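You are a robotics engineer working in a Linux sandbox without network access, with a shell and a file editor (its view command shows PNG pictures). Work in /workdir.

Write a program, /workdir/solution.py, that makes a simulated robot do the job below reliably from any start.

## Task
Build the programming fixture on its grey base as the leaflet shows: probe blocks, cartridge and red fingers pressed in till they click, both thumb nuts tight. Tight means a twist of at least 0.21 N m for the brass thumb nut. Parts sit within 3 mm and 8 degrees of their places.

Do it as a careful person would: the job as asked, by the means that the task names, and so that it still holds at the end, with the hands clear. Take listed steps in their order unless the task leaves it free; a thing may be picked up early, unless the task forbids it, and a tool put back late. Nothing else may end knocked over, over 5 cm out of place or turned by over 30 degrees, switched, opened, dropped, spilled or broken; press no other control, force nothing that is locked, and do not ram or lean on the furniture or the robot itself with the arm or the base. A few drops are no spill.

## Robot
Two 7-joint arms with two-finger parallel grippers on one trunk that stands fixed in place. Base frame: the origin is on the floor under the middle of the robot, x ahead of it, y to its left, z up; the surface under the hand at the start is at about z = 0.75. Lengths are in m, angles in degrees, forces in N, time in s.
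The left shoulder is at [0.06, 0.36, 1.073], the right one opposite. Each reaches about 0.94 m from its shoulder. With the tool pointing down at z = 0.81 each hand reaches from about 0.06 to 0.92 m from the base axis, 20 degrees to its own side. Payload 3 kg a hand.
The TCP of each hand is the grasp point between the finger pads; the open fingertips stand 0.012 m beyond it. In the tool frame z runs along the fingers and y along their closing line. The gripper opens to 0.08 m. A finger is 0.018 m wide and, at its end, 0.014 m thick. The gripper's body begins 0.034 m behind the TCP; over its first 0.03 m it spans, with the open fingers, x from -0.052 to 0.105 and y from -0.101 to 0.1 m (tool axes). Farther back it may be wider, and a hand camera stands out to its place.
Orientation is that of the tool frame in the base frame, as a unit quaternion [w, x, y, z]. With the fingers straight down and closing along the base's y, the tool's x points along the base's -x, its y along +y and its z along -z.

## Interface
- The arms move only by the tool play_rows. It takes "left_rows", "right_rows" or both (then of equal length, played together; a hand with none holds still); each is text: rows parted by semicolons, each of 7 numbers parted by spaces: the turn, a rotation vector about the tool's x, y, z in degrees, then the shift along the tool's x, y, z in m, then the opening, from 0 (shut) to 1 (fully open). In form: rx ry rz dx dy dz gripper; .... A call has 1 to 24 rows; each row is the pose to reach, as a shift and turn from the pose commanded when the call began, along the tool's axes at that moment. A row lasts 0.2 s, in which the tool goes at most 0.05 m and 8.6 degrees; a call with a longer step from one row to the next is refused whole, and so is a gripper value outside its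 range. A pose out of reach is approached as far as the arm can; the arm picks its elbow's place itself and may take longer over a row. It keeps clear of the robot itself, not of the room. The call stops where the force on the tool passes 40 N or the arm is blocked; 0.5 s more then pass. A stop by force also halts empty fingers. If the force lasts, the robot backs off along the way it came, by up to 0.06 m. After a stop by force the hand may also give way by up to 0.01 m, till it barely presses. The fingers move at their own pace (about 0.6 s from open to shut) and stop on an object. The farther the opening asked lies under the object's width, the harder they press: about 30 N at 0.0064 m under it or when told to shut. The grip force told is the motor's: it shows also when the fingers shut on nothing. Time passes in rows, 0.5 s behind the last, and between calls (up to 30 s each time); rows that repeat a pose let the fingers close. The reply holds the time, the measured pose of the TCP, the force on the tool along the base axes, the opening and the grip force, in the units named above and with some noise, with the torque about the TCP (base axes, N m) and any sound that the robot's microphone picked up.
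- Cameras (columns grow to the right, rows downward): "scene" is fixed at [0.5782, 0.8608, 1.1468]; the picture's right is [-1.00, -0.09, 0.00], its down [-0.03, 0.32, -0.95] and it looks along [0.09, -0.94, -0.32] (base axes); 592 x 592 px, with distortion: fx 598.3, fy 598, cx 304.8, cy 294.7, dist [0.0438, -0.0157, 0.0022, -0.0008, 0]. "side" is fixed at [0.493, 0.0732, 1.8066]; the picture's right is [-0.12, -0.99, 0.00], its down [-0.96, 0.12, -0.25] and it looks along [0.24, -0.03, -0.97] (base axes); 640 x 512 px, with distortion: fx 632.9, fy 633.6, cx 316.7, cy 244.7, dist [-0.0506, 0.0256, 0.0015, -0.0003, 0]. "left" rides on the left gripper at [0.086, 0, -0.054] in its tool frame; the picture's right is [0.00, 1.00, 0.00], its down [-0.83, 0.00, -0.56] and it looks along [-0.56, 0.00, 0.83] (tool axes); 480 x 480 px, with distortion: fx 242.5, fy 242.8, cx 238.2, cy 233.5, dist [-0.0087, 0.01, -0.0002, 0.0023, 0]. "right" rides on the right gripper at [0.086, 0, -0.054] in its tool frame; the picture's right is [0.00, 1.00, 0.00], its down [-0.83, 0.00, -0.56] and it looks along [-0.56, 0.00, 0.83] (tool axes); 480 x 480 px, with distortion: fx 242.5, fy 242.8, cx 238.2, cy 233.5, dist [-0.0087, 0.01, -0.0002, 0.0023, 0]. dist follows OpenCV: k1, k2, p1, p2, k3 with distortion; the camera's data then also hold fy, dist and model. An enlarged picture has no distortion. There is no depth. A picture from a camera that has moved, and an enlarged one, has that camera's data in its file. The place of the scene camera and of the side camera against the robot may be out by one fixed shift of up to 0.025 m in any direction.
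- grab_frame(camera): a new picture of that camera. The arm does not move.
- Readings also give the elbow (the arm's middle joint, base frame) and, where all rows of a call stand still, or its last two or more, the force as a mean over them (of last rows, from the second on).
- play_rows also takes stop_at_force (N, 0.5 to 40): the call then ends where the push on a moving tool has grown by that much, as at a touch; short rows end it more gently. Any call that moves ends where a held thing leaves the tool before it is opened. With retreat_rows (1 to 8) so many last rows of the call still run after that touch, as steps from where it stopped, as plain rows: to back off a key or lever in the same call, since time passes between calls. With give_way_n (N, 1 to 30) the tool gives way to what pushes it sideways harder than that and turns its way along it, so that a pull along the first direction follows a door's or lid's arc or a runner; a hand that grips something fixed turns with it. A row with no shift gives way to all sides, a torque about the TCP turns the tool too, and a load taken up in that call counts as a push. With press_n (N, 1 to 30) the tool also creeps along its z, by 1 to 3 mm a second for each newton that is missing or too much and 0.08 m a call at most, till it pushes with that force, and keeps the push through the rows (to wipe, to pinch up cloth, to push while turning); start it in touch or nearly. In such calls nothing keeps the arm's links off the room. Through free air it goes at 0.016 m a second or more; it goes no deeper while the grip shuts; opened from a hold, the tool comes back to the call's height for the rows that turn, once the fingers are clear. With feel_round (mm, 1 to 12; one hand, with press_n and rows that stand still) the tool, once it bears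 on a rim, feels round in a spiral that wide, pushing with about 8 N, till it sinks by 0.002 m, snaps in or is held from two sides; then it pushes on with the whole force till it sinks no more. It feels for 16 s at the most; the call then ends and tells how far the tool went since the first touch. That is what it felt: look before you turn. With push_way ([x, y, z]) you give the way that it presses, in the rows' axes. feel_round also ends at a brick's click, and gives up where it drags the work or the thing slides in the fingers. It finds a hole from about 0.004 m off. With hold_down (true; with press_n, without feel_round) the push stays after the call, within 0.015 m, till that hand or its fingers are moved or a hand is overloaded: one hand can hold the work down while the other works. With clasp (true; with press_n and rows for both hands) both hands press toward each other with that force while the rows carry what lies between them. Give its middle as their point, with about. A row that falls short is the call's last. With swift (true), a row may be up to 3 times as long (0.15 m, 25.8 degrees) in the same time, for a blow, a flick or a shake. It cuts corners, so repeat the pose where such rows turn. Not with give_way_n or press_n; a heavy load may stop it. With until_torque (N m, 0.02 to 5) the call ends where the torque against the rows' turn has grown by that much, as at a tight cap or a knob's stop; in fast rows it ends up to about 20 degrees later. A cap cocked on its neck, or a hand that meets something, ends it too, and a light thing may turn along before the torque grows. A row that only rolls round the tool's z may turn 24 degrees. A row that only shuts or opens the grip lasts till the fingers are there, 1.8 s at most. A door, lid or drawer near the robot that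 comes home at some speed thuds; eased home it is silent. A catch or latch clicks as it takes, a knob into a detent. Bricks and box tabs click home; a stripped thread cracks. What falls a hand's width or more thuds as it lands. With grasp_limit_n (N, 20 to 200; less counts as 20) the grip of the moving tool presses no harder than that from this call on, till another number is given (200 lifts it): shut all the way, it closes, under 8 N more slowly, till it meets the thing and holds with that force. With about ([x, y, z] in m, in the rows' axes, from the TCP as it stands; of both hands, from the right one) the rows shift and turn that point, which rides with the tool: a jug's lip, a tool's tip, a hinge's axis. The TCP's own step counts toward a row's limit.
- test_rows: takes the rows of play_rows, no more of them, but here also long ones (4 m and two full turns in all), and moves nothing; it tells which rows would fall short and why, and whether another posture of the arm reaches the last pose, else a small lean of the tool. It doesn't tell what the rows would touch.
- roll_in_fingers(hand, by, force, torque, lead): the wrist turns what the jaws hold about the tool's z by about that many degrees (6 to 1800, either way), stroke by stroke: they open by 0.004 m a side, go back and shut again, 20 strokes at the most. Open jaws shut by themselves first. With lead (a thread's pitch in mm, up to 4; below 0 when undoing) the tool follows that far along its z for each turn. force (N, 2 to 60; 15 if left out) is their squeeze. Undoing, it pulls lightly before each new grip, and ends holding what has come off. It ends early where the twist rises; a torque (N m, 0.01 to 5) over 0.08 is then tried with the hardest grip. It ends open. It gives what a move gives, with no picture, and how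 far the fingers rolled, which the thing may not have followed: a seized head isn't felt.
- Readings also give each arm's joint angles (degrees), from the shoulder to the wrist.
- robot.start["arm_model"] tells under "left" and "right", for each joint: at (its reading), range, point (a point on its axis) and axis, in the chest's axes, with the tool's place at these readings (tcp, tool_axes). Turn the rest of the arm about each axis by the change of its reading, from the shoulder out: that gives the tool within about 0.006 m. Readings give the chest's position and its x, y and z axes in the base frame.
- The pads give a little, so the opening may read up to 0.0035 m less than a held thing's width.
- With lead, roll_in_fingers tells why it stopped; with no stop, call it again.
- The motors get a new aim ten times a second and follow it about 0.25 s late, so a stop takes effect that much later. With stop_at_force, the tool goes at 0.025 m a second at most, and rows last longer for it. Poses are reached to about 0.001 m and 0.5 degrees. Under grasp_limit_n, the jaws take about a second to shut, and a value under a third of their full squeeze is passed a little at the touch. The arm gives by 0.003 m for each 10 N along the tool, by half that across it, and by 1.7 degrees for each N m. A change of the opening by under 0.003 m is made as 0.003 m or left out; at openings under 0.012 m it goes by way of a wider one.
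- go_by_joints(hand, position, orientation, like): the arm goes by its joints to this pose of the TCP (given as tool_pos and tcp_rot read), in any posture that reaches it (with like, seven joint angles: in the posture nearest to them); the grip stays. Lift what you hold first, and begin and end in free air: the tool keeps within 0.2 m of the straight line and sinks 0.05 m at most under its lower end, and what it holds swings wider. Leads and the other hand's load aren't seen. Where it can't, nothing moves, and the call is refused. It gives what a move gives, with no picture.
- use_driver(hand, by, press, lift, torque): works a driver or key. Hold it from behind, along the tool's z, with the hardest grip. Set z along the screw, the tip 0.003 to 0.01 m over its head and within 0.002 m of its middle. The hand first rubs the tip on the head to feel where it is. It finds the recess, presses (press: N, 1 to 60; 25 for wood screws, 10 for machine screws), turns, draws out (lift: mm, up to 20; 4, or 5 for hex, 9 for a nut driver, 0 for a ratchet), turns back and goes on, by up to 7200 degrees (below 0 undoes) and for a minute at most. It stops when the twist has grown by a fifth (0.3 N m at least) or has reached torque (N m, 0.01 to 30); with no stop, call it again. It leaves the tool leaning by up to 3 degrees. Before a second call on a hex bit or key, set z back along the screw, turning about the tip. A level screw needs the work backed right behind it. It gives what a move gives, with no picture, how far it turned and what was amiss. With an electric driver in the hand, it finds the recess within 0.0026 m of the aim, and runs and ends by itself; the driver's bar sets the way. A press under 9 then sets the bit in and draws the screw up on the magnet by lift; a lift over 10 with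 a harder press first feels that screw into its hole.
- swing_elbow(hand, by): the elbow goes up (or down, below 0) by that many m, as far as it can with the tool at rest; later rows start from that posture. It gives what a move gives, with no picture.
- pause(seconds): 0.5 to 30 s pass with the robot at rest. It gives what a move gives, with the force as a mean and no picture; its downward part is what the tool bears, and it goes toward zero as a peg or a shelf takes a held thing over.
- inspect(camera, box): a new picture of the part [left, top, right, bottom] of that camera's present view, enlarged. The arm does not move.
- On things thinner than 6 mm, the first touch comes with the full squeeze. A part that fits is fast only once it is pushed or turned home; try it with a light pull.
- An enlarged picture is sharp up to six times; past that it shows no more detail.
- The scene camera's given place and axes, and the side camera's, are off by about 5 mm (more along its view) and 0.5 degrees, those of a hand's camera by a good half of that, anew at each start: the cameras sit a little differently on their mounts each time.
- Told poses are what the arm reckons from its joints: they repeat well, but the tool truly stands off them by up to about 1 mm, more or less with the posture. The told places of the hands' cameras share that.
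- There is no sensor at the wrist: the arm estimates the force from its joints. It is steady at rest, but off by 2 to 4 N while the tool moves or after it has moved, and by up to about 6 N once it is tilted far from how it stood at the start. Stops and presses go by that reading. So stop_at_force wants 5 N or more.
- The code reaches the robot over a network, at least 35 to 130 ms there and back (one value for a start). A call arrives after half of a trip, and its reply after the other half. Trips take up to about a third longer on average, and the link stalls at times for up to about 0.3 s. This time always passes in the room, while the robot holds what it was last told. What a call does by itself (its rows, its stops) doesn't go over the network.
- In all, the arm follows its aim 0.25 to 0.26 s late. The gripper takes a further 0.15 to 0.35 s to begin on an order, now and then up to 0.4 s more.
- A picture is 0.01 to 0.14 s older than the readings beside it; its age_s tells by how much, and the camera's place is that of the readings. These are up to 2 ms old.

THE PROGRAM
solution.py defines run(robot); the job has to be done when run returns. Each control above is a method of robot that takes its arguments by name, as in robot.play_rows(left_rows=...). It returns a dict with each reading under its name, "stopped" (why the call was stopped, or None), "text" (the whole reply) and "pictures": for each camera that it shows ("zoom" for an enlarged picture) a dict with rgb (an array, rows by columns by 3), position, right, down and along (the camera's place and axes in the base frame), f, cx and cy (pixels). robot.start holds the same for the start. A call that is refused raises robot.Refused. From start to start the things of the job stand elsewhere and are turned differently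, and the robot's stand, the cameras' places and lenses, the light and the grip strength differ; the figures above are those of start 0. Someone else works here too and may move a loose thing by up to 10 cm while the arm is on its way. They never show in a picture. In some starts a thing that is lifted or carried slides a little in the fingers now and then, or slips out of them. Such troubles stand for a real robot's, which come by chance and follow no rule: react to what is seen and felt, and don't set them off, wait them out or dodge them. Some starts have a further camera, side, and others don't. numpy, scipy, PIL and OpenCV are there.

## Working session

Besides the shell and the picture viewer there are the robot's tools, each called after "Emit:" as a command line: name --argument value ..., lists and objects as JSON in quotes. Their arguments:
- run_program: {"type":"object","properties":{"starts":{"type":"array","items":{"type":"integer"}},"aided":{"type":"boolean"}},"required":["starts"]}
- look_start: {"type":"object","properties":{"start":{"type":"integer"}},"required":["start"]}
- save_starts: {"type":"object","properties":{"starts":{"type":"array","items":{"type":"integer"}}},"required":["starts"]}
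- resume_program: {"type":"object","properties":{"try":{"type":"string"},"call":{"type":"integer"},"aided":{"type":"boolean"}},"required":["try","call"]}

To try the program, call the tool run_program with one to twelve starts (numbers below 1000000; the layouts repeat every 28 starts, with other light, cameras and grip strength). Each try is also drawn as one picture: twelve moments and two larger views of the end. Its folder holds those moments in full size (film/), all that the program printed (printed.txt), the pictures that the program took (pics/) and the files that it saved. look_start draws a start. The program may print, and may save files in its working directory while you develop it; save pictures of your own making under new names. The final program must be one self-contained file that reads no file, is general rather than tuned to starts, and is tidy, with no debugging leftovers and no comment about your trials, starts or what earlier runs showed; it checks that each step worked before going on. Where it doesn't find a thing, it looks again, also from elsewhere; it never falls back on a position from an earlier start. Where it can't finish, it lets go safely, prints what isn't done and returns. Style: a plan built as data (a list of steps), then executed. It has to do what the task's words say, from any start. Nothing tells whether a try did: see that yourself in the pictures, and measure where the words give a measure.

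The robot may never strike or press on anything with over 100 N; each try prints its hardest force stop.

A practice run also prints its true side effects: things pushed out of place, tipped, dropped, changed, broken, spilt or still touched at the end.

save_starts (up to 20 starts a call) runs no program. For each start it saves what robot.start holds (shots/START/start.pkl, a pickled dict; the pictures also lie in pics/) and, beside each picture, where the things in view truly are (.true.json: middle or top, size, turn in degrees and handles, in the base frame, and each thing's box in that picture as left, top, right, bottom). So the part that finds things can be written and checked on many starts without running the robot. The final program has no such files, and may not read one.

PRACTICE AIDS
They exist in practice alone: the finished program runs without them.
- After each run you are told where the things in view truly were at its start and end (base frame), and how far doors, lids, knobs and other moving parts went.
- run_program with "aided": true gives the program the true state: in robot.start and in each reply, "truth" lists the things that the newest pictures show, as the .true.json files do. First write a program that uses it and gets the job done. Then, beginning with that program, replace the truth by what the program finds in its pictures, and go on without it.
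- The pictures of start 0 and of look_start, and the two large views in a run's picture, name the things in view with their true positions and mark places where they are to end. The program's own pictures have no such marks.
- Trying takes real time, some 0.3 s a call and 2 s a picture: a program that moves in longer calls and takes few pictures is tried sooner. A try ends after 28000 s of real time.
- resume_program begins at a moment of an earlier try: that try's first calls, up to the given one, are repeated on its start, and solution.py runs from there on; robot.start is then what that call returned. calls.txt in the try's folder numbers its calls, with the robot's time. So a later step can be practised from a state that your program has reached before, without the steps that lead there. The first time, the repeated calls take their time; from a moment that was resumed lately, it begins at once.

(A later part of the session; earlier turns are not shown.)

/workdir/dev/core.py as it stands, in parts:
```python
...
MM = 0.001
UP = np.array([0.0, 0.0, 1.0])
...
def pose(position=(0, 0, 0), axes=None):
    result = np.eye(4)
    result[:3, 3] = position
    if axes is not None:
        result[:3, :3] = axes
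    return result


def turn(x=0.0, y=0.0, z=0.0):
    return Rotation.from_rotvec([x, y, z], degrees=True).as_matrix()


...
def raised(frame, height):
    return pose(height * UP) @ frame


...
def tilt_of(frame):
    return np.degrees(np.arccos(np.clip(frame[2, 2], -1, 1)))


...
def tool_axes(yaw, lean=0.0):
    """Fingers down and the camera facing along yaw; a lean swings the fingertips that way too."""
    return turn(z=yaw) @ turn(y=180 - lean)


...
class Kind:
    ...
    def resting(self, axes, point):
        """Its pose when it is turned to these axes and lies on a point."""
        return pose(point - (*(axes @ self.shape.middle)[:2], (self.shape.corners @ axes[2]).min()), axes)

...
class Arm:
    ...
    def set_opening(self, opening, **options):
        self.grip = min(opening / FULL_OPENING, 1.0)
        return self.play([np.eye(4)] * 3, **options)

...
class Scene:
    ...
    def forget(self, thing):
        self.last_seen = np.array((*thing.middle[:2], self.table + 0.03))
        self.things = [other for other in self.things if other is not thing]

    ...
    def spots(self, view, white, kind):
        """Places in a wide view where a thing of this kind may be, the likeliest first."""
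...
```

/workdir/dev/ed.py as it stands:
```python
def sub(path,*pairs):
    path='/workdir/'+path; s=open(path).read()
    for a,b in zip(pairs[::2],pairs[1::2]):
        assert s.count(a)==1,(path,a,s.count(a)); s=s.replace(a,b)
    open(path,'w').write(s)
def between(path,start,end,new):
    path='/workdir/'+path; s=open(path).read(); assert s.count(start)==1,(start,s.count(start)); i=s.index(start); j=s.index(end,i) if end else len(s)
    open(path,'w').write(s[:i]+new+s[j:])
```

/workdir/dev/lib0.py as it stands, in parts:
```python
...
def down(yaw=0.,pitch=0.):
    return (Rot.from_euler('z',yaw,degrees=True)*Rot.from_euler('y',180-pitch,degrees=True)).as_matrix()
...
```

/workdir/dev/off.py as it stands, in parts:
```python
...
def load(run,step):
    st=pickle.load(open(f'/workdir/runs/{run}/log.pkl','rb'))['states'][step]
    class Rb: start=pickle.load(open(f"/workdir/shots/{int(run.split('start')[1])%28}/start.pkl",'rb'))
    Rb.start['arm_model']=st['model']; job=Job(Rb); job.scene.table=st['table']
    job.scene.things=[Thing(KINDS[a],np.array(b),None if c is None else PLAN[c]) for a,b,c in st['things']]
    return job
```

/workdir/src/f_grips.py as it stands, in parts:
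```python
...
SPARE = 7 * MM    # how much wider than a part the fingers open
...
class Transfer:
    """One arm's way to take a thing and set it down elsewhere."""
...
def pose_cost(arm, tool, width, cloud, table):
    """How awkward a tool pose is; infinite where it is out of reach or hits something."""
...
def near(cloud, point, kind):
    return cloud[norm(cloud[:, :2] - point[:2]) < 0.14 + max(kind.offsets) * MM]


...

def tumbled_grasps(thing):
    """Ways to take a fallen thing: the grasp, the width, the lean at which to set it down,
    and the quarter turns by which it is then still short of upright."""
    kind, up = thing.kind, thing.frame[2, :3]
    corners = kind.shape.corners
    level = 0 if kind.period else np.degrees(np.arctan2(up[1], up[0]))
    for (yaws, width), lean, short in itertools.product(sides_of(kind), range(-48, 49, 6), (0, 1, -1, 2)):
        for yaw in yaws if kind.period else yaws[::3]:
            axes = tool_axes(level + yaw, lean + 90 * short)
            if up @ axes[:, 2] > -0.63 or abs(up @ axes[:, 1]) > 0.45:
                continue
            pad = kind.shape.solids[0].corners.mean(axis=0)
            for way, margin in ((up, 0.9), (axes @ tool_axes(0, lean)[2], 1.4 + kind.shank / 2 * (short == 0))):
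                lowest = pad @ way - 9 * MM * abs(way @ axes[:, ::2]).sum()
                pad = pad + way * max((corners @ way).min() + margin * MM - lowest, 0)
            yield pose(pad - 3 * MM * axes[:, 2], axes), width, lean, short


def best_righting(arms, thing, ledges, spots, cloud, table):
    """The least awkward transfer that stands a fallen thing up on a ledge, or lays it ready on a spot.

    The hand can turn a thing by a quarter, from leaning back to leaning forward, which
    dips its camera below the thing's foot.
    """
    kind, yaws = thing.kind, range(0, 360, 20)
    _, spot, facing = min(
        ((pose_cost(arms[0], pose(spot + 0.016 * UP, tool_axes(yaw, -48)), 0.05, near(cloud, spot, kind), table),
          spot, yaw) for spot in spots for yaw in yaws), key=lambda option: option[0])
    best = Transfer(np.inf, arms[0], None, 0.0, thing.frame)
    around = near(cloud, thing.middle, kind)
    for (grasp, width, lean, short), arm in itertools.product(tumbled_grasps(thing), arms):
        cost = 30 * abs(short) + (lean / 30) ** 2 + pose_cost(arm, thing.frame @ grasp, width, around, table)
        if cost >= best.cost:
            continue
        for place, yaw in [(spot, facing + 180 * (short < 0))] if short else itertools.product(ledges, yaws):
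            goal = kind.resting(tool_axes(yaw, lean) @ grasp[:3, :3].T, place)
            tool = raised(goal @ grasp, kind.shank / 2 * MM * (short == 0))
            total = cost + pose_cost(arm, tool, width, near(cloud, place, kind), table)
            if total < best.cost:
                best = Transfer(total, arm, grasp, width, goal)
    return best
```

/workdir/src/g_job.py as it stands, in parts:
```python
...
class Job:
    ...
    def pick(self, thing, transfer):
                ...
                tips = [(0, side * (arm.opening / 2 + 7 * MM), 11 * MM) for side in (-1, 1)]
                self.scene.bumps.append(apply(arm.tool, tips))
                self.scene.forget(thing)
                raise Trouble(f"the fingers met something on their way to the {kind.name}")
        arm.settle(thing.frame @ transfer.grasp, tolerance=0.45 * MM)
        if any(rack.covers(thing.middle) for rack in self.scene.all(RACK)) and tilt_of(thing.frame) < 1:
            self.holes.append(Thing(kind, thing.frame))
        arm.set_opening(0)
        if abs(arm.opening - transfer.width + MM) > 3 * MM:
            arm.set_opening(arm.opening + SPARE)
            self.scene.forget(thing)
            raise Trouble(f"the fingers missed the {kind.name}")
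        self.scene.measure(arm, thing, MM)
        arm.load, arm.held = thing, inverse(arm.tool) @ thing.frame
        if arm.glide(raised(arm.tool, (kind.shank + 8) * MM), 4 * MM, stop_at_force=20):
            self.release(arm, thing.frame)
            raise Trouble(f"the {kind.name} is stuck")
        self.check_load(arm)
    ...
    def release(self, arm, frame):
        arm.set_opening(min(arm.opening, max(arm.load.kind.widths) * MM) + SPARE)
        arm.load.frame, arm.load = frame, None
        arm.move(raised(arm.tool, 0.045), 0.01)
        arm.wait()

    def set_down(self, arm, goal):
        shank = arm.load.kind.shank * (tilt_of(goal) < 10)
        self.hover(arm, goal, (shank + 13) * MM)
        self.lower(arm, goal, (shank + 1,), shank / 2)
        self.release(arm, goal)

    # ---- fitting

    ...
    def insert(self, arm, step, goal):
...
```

```bash
cd /workdir && python3 - <<'E'
import sys; sys.path.insert(0,'dev')
from ed import *
between('src/f_grips.py',"def tumbled_grasps",None,'''def tumbled_grasps(thing):
    """Ways to take a fallen thing: their cost, the grasp, the width, and how the thing is set down."""
    kind, up, corners = thing.kind, thing.frame[2, :3], thing.kind.shape.corners
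    yaws = range(0, 360, 180 // len(kind.widths)) if kind.period else np.degrees(np.arctan2(up[1], up[0])) + (0, 180)
    for quarters, yaw, lean in itertools.product((0, 1, -1, 2), yaws, range(-48, 49, 6)):
        square = tool_axes(yaw, lean + 90 * quarters)
        attitude = tool_axes(180 * (quarters < 0), lean) @ square.T
        for skew in range(-80, 81, 20) if quarters and up @ attitude[2] > 0.85 else [0]:
            axes = turn(*skew * up) @ square
            if up @ axes[:, 2] > -0.63 or abs(up @ axes[:, 1]) > 0.45:
                continue
            pad = kind.shape.solids[0].corners.mean(axis=0)
            for way, margin in ((up, 0.9), (attitude[2], 0.9 if quarters else 1.4 + kind.shank / 2)):
                lowest = pad @ way - 9 * MM * abs(way @ axes[:, ::2]).sum()
                pad = pad + way * max((corners @ way).min() + margin * MM - lowest, 0)
            cost = 30 * abs(quarters) + (lean / 30) ** 2 + abs(skew) / 8
            yield cost, pose(pad - 3 * MM * axes[:, 2], axes), np.ptp(corners @ axes[:, 1]), attitude


def best_righting(arms, thing, ledges, spots, cloud, table):
    """The least awkward transfer that stands a fallen thing up, or else lays it ready for that.

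    The hand turns a thing by a quarter from leaning back to leaning forward. Leaning forward
    dips its camera under the thing's foot, which is why that end of the turn is on a ledge.
    """
    kind, yaws = thing.kind, range(0, 360, 20)

    def readiest(places, lean):
        return min(itertools.product(places, yaws), key=lambda option: pose_cost(
            arms[0], pose(option[0] + 0.016 * UP, tool_axes(option[1] + 180 * (lean > 0), lean)),
            max(kind.widths) * MM, near(cloud, option[0], kind), table))

    standing = list(itertools.product(ledges if kind.shank else ledges + spots[:6], yaws))
    lying = [readiest(spots, -48)] + ([readiest(ledges, 42)] if tilt_of(thing.frame) > 135 else [])
    best = Transfer(np.inf, arms[0], None, 0.0, thing.frame)
    around = near(cloud, thing.middle, kind)
    for (cost, grasp, width, attitude), arm in itertools.product(tumbled_grasps(thing), arms):
        if cost < best.cost:
            cost += pose_cost(arm, thing.frame @ grasp, width, around, table)
        upright = tilt_of(attitude) < 1
        for place, yaw in (standing if upright else lying) if cost < best.cost else []:
            goal = kind.resting(turn(z=yaw) @ attitude, place)
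            tool = raised(goal @ grasp, kind.shank / 2 * MM * upright)
            total = cost + pose_cost(arm, tool, width, near(cloud, place, kind), table)
            if total < best.cost:
                best = Transfer(total, arm, grasp, width, goal)
    return best


''')
sub('src/g_job.py',
"        if abs(arm.opening - transfer.width + MM) > 3 * MM:\n","        least = transfer.width if tilt_of(thing.frame) < 40 else min(kind.widths) * MM\n        if not least - 4 * MM < arm.opening < transfer.width + 2 * MM:\n",
"        arm.set_opening(min(arm.opening, max(arm.load.kind.widths) * MM) + SPARE)","        arm.set_opening(arm.opening + SPARE)",
"""        self.release(arm, goal)

    # ---- fitting""","""        thing = arm.load
        self.release(arm, goal)
        if tilt_of(goal) > 10:
            self.scene.forget(thing)

    # ---- fitting""")
E
python3 dev/build.py; cd dev && python3 t_right.py | sed 's/@5[0-9]*,-[0-9]*t90//g'
```

```text
locating pin none none none none none r44:24>24+4 4
locating pin r30:0>0+4 r34:0>0+4 r31:-12>-12+4 r5:-48>42@834,-299t0 l34:-12>-12+4 l33:12>12+4 5
red finger r30:-10>0+3 r30:-10>0+3 r31:-10>0+3 r33:-10>0+3 r34:-46>-36+3 r31:-10>0+3 5
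thumb nut r60:0>0@570,-200t180+60+60+60+60+60+60+60 r60:0>0@570,-200t180+60+60+60+60+60+60+60 r61:-0>0@570,-200t180+60+60+60+60+60+60+60 r60:-0>0@570,-200t180+60+60+60+60+60+60+60 r60:-0>0@570,-200t180+60+60+60+60+60+60+60 r61:0>0@570,-200t180+60+60+60+60+60+60+60 27
cartridge l31:0>0+4 r31:0>0+4 r30:0>0+4 r30:0>0+4 r6:-48>42@714,20t0 l6:-48>42@714,60t0 6
black sleeve l34:6>6+4 l35:6>6+4 l40:6>6+4 l34:6>6+4 l38:-0>0+4 none 6
probe block r31:0>0+4 r30:0>0+4 r30:0>0+4 r31:0>0+4 r32:0>0+4 r34:-0>0+4 7
```

```bash
cd /workdir && wc src/* && ls runs | tail -20
```

```text
  154   691  5473 src/a_geometry.py
  125   938  6164 src/b_parts.py
  171  1152  9148 src/c_view.py
  157   894  7780 src/d_arm.py
  263  1575 14065 src/e_scene.py
  138   995  7066 src/f_grips.py
  482  2803 24613 src/g_job.py
 1490  9048 74309 total
023_start10
024_start12
025_start12
026_start12
027_start12
028_start15
029_start15
030_start11
030_start20
030_start22
030_start23
031_start12
032_start12
033_start12
034_start12
035_start12
036_start12
037_start12
038_start12
039_start12
```

```bash
cd /workdir && cat src/a_geometry.py src/b_parts.py src/c_view.py
```

```text
"""Builds the programming fixture shown on the leaflet, with two arms and their hand cameras.

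The gold contacts on the base locate it and calibrate both cameras. Each part is then found by
its colour, measured by fitting its outline, taken with a grip that is within reach and clear
of its neighbours, measured again in the fingers, put home and checked. Lengths are in m,
angles in degrees, and poses are 4 x 4 matrices in the robot's base frame.
"""
import functools
import itertools
import re
from dataclasses import dataclass

import cv2
import numpy as np
from scipy import ndimage
from scipy.optimize import least_squares
from scipy.spatial import ConvexHull
from scipy.spatial.transform import Rotation

MM = 0.001
UP = np.array([0.0, 0.0, 1.0])


class Trouble(Exception):
    """A step did not go as it should."""


# ---------------------------------------------------------------- geometry

def pose(position=(0, 0, 0), axes=None):
    result = np.eye(4)
    result[:3, 3] = position
    if axes is not None:
        result[:3, :3] = axes
    return result


def turn(x=0.0, y=0.0, z=0.0):
    return Rotation.from_rotvec([x, y, z], degrees=True).as_matrix()


def rotvec(axes):
    return Rotation.from_matrix(axes).as_rotvec(degrees=True)


def inverse(frame):
    return pose(-frame[:3, :3].T @ frame[:3, 3], frame[:3, :3].T)


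def apply(frame, points):
    return np.asarray(points) @ frame[:3, :3].T + frame[:3, 3]


def turned_about(point, axes):
    return pose(point - axes @ point, axes)


def raised(frame, height):
    return pose(height * UP) @ frame


def yaw_of(frame):
    return np.degrees(np.arctan2(-frame[0, 1], frame[1, 1]))


def tilt_of(frame):
    return np.degrees(np.arccos(np.clip(frame[2, 2], -1, 1)))


def wrap(angle, period=360.0):
    return (angle + period / 2) % period - period / 2


def norm(vectors):
    return np.linalg.norm(vectors, axis=-1)


def tool_axes(yaw, lean=0.0):
    """Fingers down and the camera facing along yaw; a lean swings the fingertips that way too."""
    return turn(z=yaw) @ turn(y=180 - lean)


def subdivide(starts, ends, counts):
    """Points spread evenly over line segments, and the segment that each lies on."""
    index = np.repeat(np.arange(len(counts)), counts)
    share = (np.arange(len(index)) - (np.cumsum(counts) - counts)[index] + 0.5) / counts[index]
    return starts[index] + share[:, None] * (ends - starts)[index], index


class Solid:
    """A convex body, given by its corners in mm."""

    def __init__(self, corners):
        self.corners = np.array(corners, float) * MM
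        self.planes = np.unique(ConvexHull(self.corners).equations.round(6), axis=0)

    def distance(self, points):
        return (points @ self.planes[:, :3].T + self.planes[:, 3]).max(axis=-1)

    def hides(self, eye, points, grow):
        """Which points the body, grown by a margin, covers for an eye."""
        height = self.planes[:, :3] @ eye + self.planes[:, 3] - grow
        rate = (points - eye) @ self.planes[:, :3].T + 1e-12
        crossing = -height / rate
        enters = np.where(rate < 0, crossing, 0).max(axis=1).clip(min=0)
        leaves = np.where(rate > 0, crossing, 1).min(axis=1).clip(max=1)
        return enters < leaves

    def surface(self, spacing):
        """A cloud of points on the body's surface."""
        low, high = self.corners.min(axis=0), self.corners.max(axis=0)
        ticks = [np.linspace(a, b, int((b - a) / spacing) + 2) for a, b in zip(low, high)]
        grid = np.stack(np.meshgrid(*ticks), axis=-1).reshape(-1, 3)
        heights = grid @ self.planes[:, :3].T + self.planes[:, 3]
        depth = heights.max(axis=1)
        points = grid - depth[:, None] * self.planes[heights.argmax(axis=1), :3]
        return points[(abs(depth) < spacing / 2) & (self.distance(points) < 0.3 * MM)]


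def ring(radius, z, x=0.0, y=0.0):
    angles = np.linspace(0, 2 * np.pi, 36, endpoint=False)
    return np.c_[x + radius * np.cos(angles), y + radius * np.sin(angles), np.full(36, z)]


def oblong(length, width, z, x=0.0, y=0.0):
    return np.array([(x + a * length / 2, y + b * width / 2, z)
                     for a, b in ((-1, -1), (1, -1), (1, 1), (-1, 1))])


def box(xs, ys, zs, rounding=0.0):
    corners = np.array(list(itertools.product(xs, ys, zs)), float)
    inward = np.sign(corners.mean(axis=0) - corners) * rounding
    ways = [np.array(way) / norm(way) for way in itertools.product((0, 1), repeat=3) if any(way)]
    return Solid(np.unique(np.vstack([corners + inward * (1 - way) for way in ways]), axis=0))


def lathe(*profile, x=0.0, y=0.0):
    return Solid(np.vstack([ring(radius, z, x, y) for radius, z in profile]))


class Shape:
    """Convex solids, the outlines (in mm) on their flat faces, and trimmings that are only in the way."""

    def __init__(self, solids, outlines=(), trimmings=()):
        self.solids, self.bulk = solids, [*solids, *trimmings]
        self.outlines = [np.array(outline, float) * MM for outline in outlines]
        self.corners = np.vstack([solid.corners for solid in solids])
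        low, high = self.corners.min(axis=0), self.corners.max(axis=0)
        self.middle, self.size = (low + high) / 2, high - low
        self.facings = [np.sign(outline[0] - self.middle) * (np.ptp(outline, axis=0) == 0) for outline in self.outlines]
        self.cloud = np.vstack([solid.surface(np.clip(np.ptp(solid.corners[:, 0]) / 8, 3 * MM, 7 * MM))
                                for solid in self.bulk])


# ---------------------------------------------------------------- the parts and the plan

@dataclass(eq=False)
class Kind:
    """A kind of thing. Its frame lies under its middle, with x along its length. Sizes in mm."""
    name: str
    shape: Shape
    colour: tuple = None     # ranges of hue, saturation and brightness against the table's
    count: int = 1
    period: float = 0        # the turn after which it looks the same; 0 for round things
    widths: tuple = ()       # between the fingers: across it and, if that is possible, along it
    offsets: tuple = (0,)    # where along it the fingers may take it
    fingertips: float = 0    # how high on it the fingertips stay
    shank: float = 0         # how much of it hangs in a hole

    @property
    def small(self):
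        return self.shape.size.max() < 0.1

    def resting(self, axes, point):
        """Its pose when it is turned to these axes and lies on a point."""
        return pose(point - (*(axes @ self.shape.middle)[:2], (self.shape.corners @ axes[2]).min()), axes)

    def tumbles(self):
        """The ways in which it may have come to lie after a fall."""
        tilts = (95,) if self.shank else range(15, 181 if self is NUT else 91, 15) if self.small else (5, 12, 20, 30)
        return [turn(z=yaw) @ turn(*tilt * axis) for yaw in range(0, 360, 10 if self.small else 3)
                for tilt in tilts for axis in np.eye(2)[not self.period:]]


def sleeve_shape(height):
    return Shape([lathe((9, 0), (9, height))], [ring(9, height), ring(4.5, height)])


POSTS = (-82, 82)
STATIONS = (-32, 32)
PIN_HOLES = ((-23, 20), (41, 20), (-41, -20), (23, -20))
RAIL_HEIGHT = 16 * MM
RACK_HOLES = (-100, -60, -20, 20, 60, 100)
STRIPS = ((-32, 0, 3.154), (32, 0, 3.154), (0, 48, 3.839))
CONTACTS = MM * np.array([(x + (k - 3.5) * pitch, y, 30.4) for x, y, pitch in STRIPS for k in range(8)])
BLUE = ((200, 235), (0.4, 1), (0.35, 2))

BASE = Kind("grey base", Shape(
    [box((-105, 105), (-70, 70), (0, 30), 2)]
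    + [lathe((4, 30), (4, 97), (3, 98.3), x=x) for x in POSTS],
    [ring(3, 98.3, x) for x in POSTS],
    [box((x - 22, x + 22), (-15, 15), (30, 35)) for x in STATIONS] + [box((-26, 26), (36, 60), (30, 35))]),
    ((-60, 300), (0, 0.3), (0.05, 0.7)), period=180)
TRAY = Kind("blue tray", Shape([box((-110, 110), (-142, 142), (0, 4))]), BLUE, period=180)
RACK = Kind("blue rack", Shape(
    [box((-122, 122), (-22, 22), (3, 30)), box((-122, 122), (-35, 35), (0, 3))], [oblong(244, 44, 30)]),
    BLUE, period=180)
BLOCK = Kind("probe block", Shape([box((-18, 18), (-11, 11), (0, 16), 1.4)], [], [box((-6, 6), (-1, 1), (16, 24))]),
             ((15, 33), (0.4, 1), (0.25, 1.4)), 2, 180, (22, 36), fingertips=7)
CARTRIDGE = Kind("cartridge", Shape(
    [box((-22, 22), (-8, 8), (0, 30), 1.4)], [oblong(35.4, 15.1, y, y=15)[:, [0, 2, 1]] for y in (-8.1, 8.1)]),
    ((100, 155), (0.25, 1), (0.2, 2)), 1, 180, (16, 44), fingertips=17)
WHITE_SLEEVE = Kind("white sleeve", sleeve_shape(14), None, 2, 0, (18,), fingertips=3.5)
BLACK_SLEEVE = Kind("black sleeve", sleeve_shape(24), ((-60, 300), (0, 1), (0, 0.33)), 2, 0, (18,), fingertips=11)
PLATE = Kind("nest plate", Shape(
    [box((-96, 96), (-28, 28), (0.55, 5.85), 0.1)],
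    [ring(4.75, 5.85, x) for x in POSTS] + [oblong(38.2, 24.2, 5.85, x) for x in STATIONS]
    + [ring(2.76, 5.85, x, y) for x, y in PIN_HOLES]),
    ((25, 75), (0.1, 0.35), (0.85, 2)), 1, 180, (56,), (-42, -38, 0, 38, 42), fingertips=-5)
BAR = Kind("pressure bar", Shape(
    [box((-96, 96), (-15, 15), (0, 8))],
    [oblong(192, 30, 8)] + [ring(4.7, 8, x) for x in POSTS] + [ring(4.27, 8, x) for x in STATIONS]),
    ((18, 38), (0.5, 1), (0.5, 2)), 1, 180, (30,), (-30, -15, 0, 15, 30), fingertips=-4)
PIN = Kind("locating pin", Shape(
    [lathe((4.5, 8), (4.5, 16.3), (3, 20)), lathe((1.7, 0), (2.5, 1), (2.5, 8))], [ring(3, 20)]),
    None, 4, 0, (9,), fingertips=10.3, shank=8)
NUT = Kind("thumb nut", Shape(
    [lathe((13.5, 5), (13.5, 15)), lathe((7, 0), (7, 5))], [ring(13.5, 15), ring(4.3, 15)]),
    ((35, 58), (0.3, 1), (0.25, 2)), 2, 0, (28,), fingertips=3.5)
FINGER = Kind("red finger", Shape(
    [lathe((7.1, 25), (8, 25.9), (8, 36.1), (7.1, 37)), lathe((1.5, 0), (4, 6), (4, 25))]),
    ((-20, 12), (0.45, 1), (0.25, 2)), 2, 0, (16,), fingertips=26.5, shank=25)
KINDS = (BASE, RACK, TRAY, PLATE, BAR, BLOCK, CARTRIDGE, NUT, FINGER, BLACK_SLEEVE, WHITE_SLEEVE, PIN)


@dataclass(eq=False)
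class Step:
    """One part to fit. Sizes in mm."""
    kind: Kind
    onto: Kind
    place: tuple     # in the frame of what it goes onto
    rims: tuple      # the heights over its place at which it passes an edge that may catch it
    finish: str      # press, slide (down a post), seat, ease or screw

    @property
    def end(self):
        """The height to which the part is lowered. A sleeve is let go before the post meets the palm."""
        return {"press": 0.7, "seat": 0, "ease": 6.3, "screw": 7, "slide": self.rims[0] - self.kind.fingertips - 37}[self.finish]


PLAN = (
    [Step(BLOCK, BASE, (x, 0, 30), (6,), "press") for x in STATIONS]
    + [Step(CARTRIDGE, BASE, (0, 48, 30), (6,), "press")]
    + [Step(WHITE_SLEEVE, BASE, (x, 0, 30), (68.3, 51), "slide") for x in POSTS]
    + [Step(PLATE, BASE, (0, 0, 44), (54.3, 37, 2), "seat")]
    + [Step(PIN, PLATE, (x, y, -2), (8,), "ease") for x, y in PIN_HOLES]
    + [Step(BLACK_SLEEVE, BASE, (x, 0, 50), (48.3, 31), "slide") for x in POSTS]
    + [Step(BAR, BASE, (0, 0, 74), (24.3, 7), "seat")]
    + [Step(NUT, BASE, (x, 0, 82), (16.3,), "screw") for x in POSTS]
    + [Step(FINGER, BAR, (x, 0, -17), (25,), "press") for x in STATIONS]
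)


@dataclass(eq=False)
class Thing:
    kind: Kind
    frame: np.ndarray
    step: Step = None    # the step that fitted it
    doubt: object = None    # the one view that has shown it so far, if it lies in an unusual way

    @property
    def middle(self):
        return apply(self.frame, self.kind.shape.middle)

    def covers(self, point):
        """Whether a point lies over or under the thing's main body."""
        return (abs(apply(inverse(self.frame), point)) < self.kind.shape.solids[0].corners.max(axis=0))[:2].all()


# ---------------------------------------------------------------- pictures

class View:
    """A hand camera's picture, with the camera's pose and the bodies that may hide things in it."""

    def __init__(self, picture, camera, blockers=()):
        self.rgb = np.asarray(picture["rgb"], np.float32)
        self.camera, self.blockers = camera, list(blockers)
        self.focal = np.array([picture["f"], picture.get("fy", picture["f"])])
        self.centre = np.array([picture["cx"], picture["cy"]])
        self.distortion = np.array(picture.get("dist", np.zeros(5)), float)
        self.size = np.array(self.rgb.shape[1::-1])
        self.tones = cv2.GaussianBlur(np.sqrt(self.rgb + 12) * 16, (0, 0), 1.0)

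    def project(self, points):
        local = apply(inverse(self.camera), points)
        x, y = np.moveaxis(local[..., :2] / local[..., 2:].clip(min=0.005), -1, 0).clip(-3, 3)
        k1, k2, p1, p2, k3 = self.distortion
        r2 = x * x + y * y
        gain = 1 + r2 * (k1 + r2 * (k2 + r2 * k3))
        return self.centre + self.focal * np.stack([x * gain + 2 * p1 * x * y + p2 * (r2 + 2 * x * x),
                                                    y * gain + 2 * p2 * x * y + p1 * (r2 + 2 * y * y)], -1)

    def rays(self, pixels):
        flat = cv2.undistortPoints(((np.reshape(pixels, (-1, 1, 2)) - self.centre) / self.focal),
                                   np.eye(3), self.distortion)[:, 0]
        return np.c_[flat, np.ones(len(flat))] @ self.camera[:3, :3].T

    def on_plane(self, pixels, point, normal=UP):
        rays, eye = self.rays(pixels), self.camera[:3, 3]
        return eye + rays * ((point - eye) @ normal / (rays @ normal))[:, None]

    def scale(self, point):
        """Pixels for each metre at a point."""
        return self.focal[0] / max(apply(inverse(self.camera), point)[2], 0.02)

    def shows(self, points):
        pixels = self.project(points)
        shown = ((pixels > 4) & (pixels < self.size - 5)).all(axis=1)
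        for frame, solids, grow in self.blockers:
            back = inverse(frame)
            eye, local = apply(back, self.camera[:3, 3]), apply(back, points)
            nearer = local + (eye - local) * (5 * MM / norm(eye - local))[:, None]
            for solid in solids:
                shown &= ~solid.hides(eye, local, grow) & ~solid.hides(eye, nearer, 0.8 * MM)
        return shown

    def edges(self, shape, frame):
        """Points (in the shape's frame) on its visible edges, and their normals in the picture."""
        eye = apply(inverse(frame), self.camera[:3, 3])
        loops = [(outline, None) for outline, facing in zip(shape.outlines, shape.facings)
                 if (eye - outline[0]) @ facing > 0.1 * norm(eye - outline[0])]
        for solid in shape.solids:
            pixels = self.project(apply(frame, solid.corners)).astype(np.float32)
            loops.append((solid.corners[cv2.convexHull(pixels, returnPoints=False)[:, 0]], solid))
        found = []
        for loop, owner in loops:
            pixels = self.project(apply(frame, loop))
            steps = np.roll(pixels, -1, axis=0) - pixels
            counts = np.diff(np.round(np.cumsum(np.r_[0, norm(steps)]) / 4)).astype(int)
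            points, index = subdivide(loop, np.roll(loop, -1, axis=0), counts)
            normals = steps[index, ::-1] * [1, -1] / norm(steps[index])[:, None]
            seen = np.ones(len(points), bool)
            for solid in shape.solids:
                if solid is not owner:
                    seen &= ~solid.hides(eye, points, -0.05 * MM)
            found.append(np.c_[points, normals][seen])
        found = np.vstack(found)
        found = found[self.shows(apply(frame, found[:, :3]))]
        return found[:, :3], found[:, 3:]

    def nearest_edges(self, pixels, normals, reach):
        """How far along each normal the picture has an edge; NaN where it has none."""
        offsets = np.arange(-reach - 2, reach + 3)
        line = pixels[:, None] + offsets[None, :, None] * normals[:, None]
        sideways = (normals[:, ::-1] * [1, -1])[:, None]
        profile = sum(sample(self.tones, line + shift * sideways) for shift in (-1.5, 0, 1.5)) / 3
        slope = norm(profile[:, 2:] - profile[:, :-2]) / 2
        before, here, after = slope[:, :-2], slope[:, 1:-1], slope[:, 2:]
        peaks = (here >= before) & (here > after) & (here > 1.6)
        merit = peaks * np.sqrt(here.clip(max=25)) * np.exp(-(offsets[2:-2] / reach) ** 2)
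        best = np.arange(len(pixels)), merit.argmax(axis=1)
        bend = (2 * here - before - after)[best].clip(min=1e-6)
        return np.where(peaks.any(axis=1), best[1] - reach + (after - before)[best] / (2 * bend), np.nan)

    def grain(self, blur):
        """The direction of the edges at half size, as the cosine and sine of twice their angle."""
        small = cv2.pyrDown(self.tones)
        gx, gy = cv2.Sobel(small, -1, 1, 0) / 8, cv2.Sobel(small, -1, 0, 1) / 8
        xx, yy, xy = (gx * gx).sum(-1), (gy * gy).sum(-1), (gx * gy).sum(-1)
        return cv2.GaussianBlur(np.dstack([xx - yy, 2 * xy]) / (xx + yy + 25)[..., None], (0, 0), blur)


def sample(image, pixels):
    pixels = np.asarray(pixels, np.float32)
    return cv2.remap(image, pixels[..., 0], pixels[..., 1], cv2.INTER_LINEAR, borderMode=cv2.BORDER_REPLICATE)


def apart(shape, frame, other):
    """How far a shape's corners in one pose are, at most, from those in another."""
    return norm(apply(frame, shape.corners) - apply(other, shape.corners)).max()


def triangulate(views, points):
    """The place nearest to the lines of sight through the points, drawn a little toward the points."""
    rays = [point - view.camera[:3, 3] for view, point in zip(views, points)]
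    pulls = [1.002 * np.eye(3) - np.outer(ray, ray) / (ray @ ray) for ray in rays]
    return np.linalg.solve(sum(pulls), sum(pull @ point for pull, point in zip(pulls, points)))


def match(view, shape, guesses, radius, normal=UP):
    """The guess that matches the picture best once it is slid, within a radius, over a plane."""
    reach = int(np.clip(radius * view.scale(apply(guesses[0], shape.middle)) / 2, 2, 110))
    grain = np.pad(view.grain(0.8), ((reach, reach), (reach, reach), (0, 0)))
    best, best_score = guesses[0], -1.0
    for guess in guesses:
        points, normals = view.edges(shape, guess)
        if len(points) < 12:
            continue
        every = len(points) // 150 + 1
        cells = np.round(view.project(apply(guess, points[::every])) / 2).astype(int)
        scores = np.zeros((2 * reach + 1, 2 * reach + 1), np.float32)
        for (u, v), (a, b) in zip(cells, normals[::every].astype(np.float32)):
            window = grain[v:v + 2 * reach + 1, u:u + 2 * reach + 1]
            scores += window[..., 0] * (a * a - b * b) + window[..., 1] * (2 * a * b)
        if scores.max() / len(cells) > best_score:
            best_score = scores.max() / len(cells)
            shift = 2 * (np.array(np.unravel_index(scores.argmax(), scores.shape))[::-1] - reach)
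            anchor = apply(guess, points.mean(axis=0))
            best = pose(view.on_plane(view.project(anchor) + shift, anchor, normal)[0] - anchor) @ guess
    return best


def fit(views, shape, guess, freedom, prior=None, pivot=None, reaches=(9, 6, 4, 3, 3)):
    """Fits a shape's edges to pictures. Returns its pose and the share of its edges that agree.

    The freedom tells how far (three turns in degrees, three shifts in mm) the pose may be from
    the prior one, about and along the axes of the pivot.
    """
    prior = guess if prior is None else prior
    pivot = pose(apply(prior, shape.middle)) if pivot is None else pivot
    rest = inverse(pivot) @ prior

    def posed(change):
        return pivot @ pose(change[3:] * MM, turn(*change[:3])) @ rest

    start = inverse(pivot) @ guess @ inverse(rest)
    change, share = np.r_[rotvec(start[:3, :3]), start[:3, 3] / MM], 0.0
    stiffness = np.diag(1 / np.square(freedom))
    tolerance = np.clip(0.2 * MM * views[-1].scale(pivot[:3, 3]), 1.5, 2.2)
    for reach in reaches:
        frames = [posed(change + 0.01 * axis) for axis in np.eye(7, 6, -1)]
        slopes, gaps = [np.zeros((0, 6))], [np.zeros(0)]
        for view in views:
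            points, normals = view.edges(shape, frames[0])
            if len(points):
                pixels = view.project(np.array([apply(frame, points) for frame in frames]))
                slopes.append(((pixels[1:] - pixels[0]) * normals).sum(axis=2).T / 0.01)
                gaps.append(view.nearest_edges(pixels[0], normals, reach))
        slopes, gaps = np.vstack(slopes), np.concatenate(gaps)
        seen = np.isfinite(gaps)
        if seen.sum() < 12:
            return posed(change), 0.0
        slopes, gaps, step = slopes[seen], gaps[seen], np.zeros(6)
        for _ in range(6):
            weighted = slopes.T / (1 + ((gaps - slopes @ step) / (reach / 4)) ** 2) ** 2 / 4
            step = np.linalg.solve(weighted @ slopes + stiffness, weighted @ gaps - stiffness @ change)
        change, share = change + step, (abs(gaps - slopes @ step) < tolerance).sum() / len(seen)
    return posed(change), share
```

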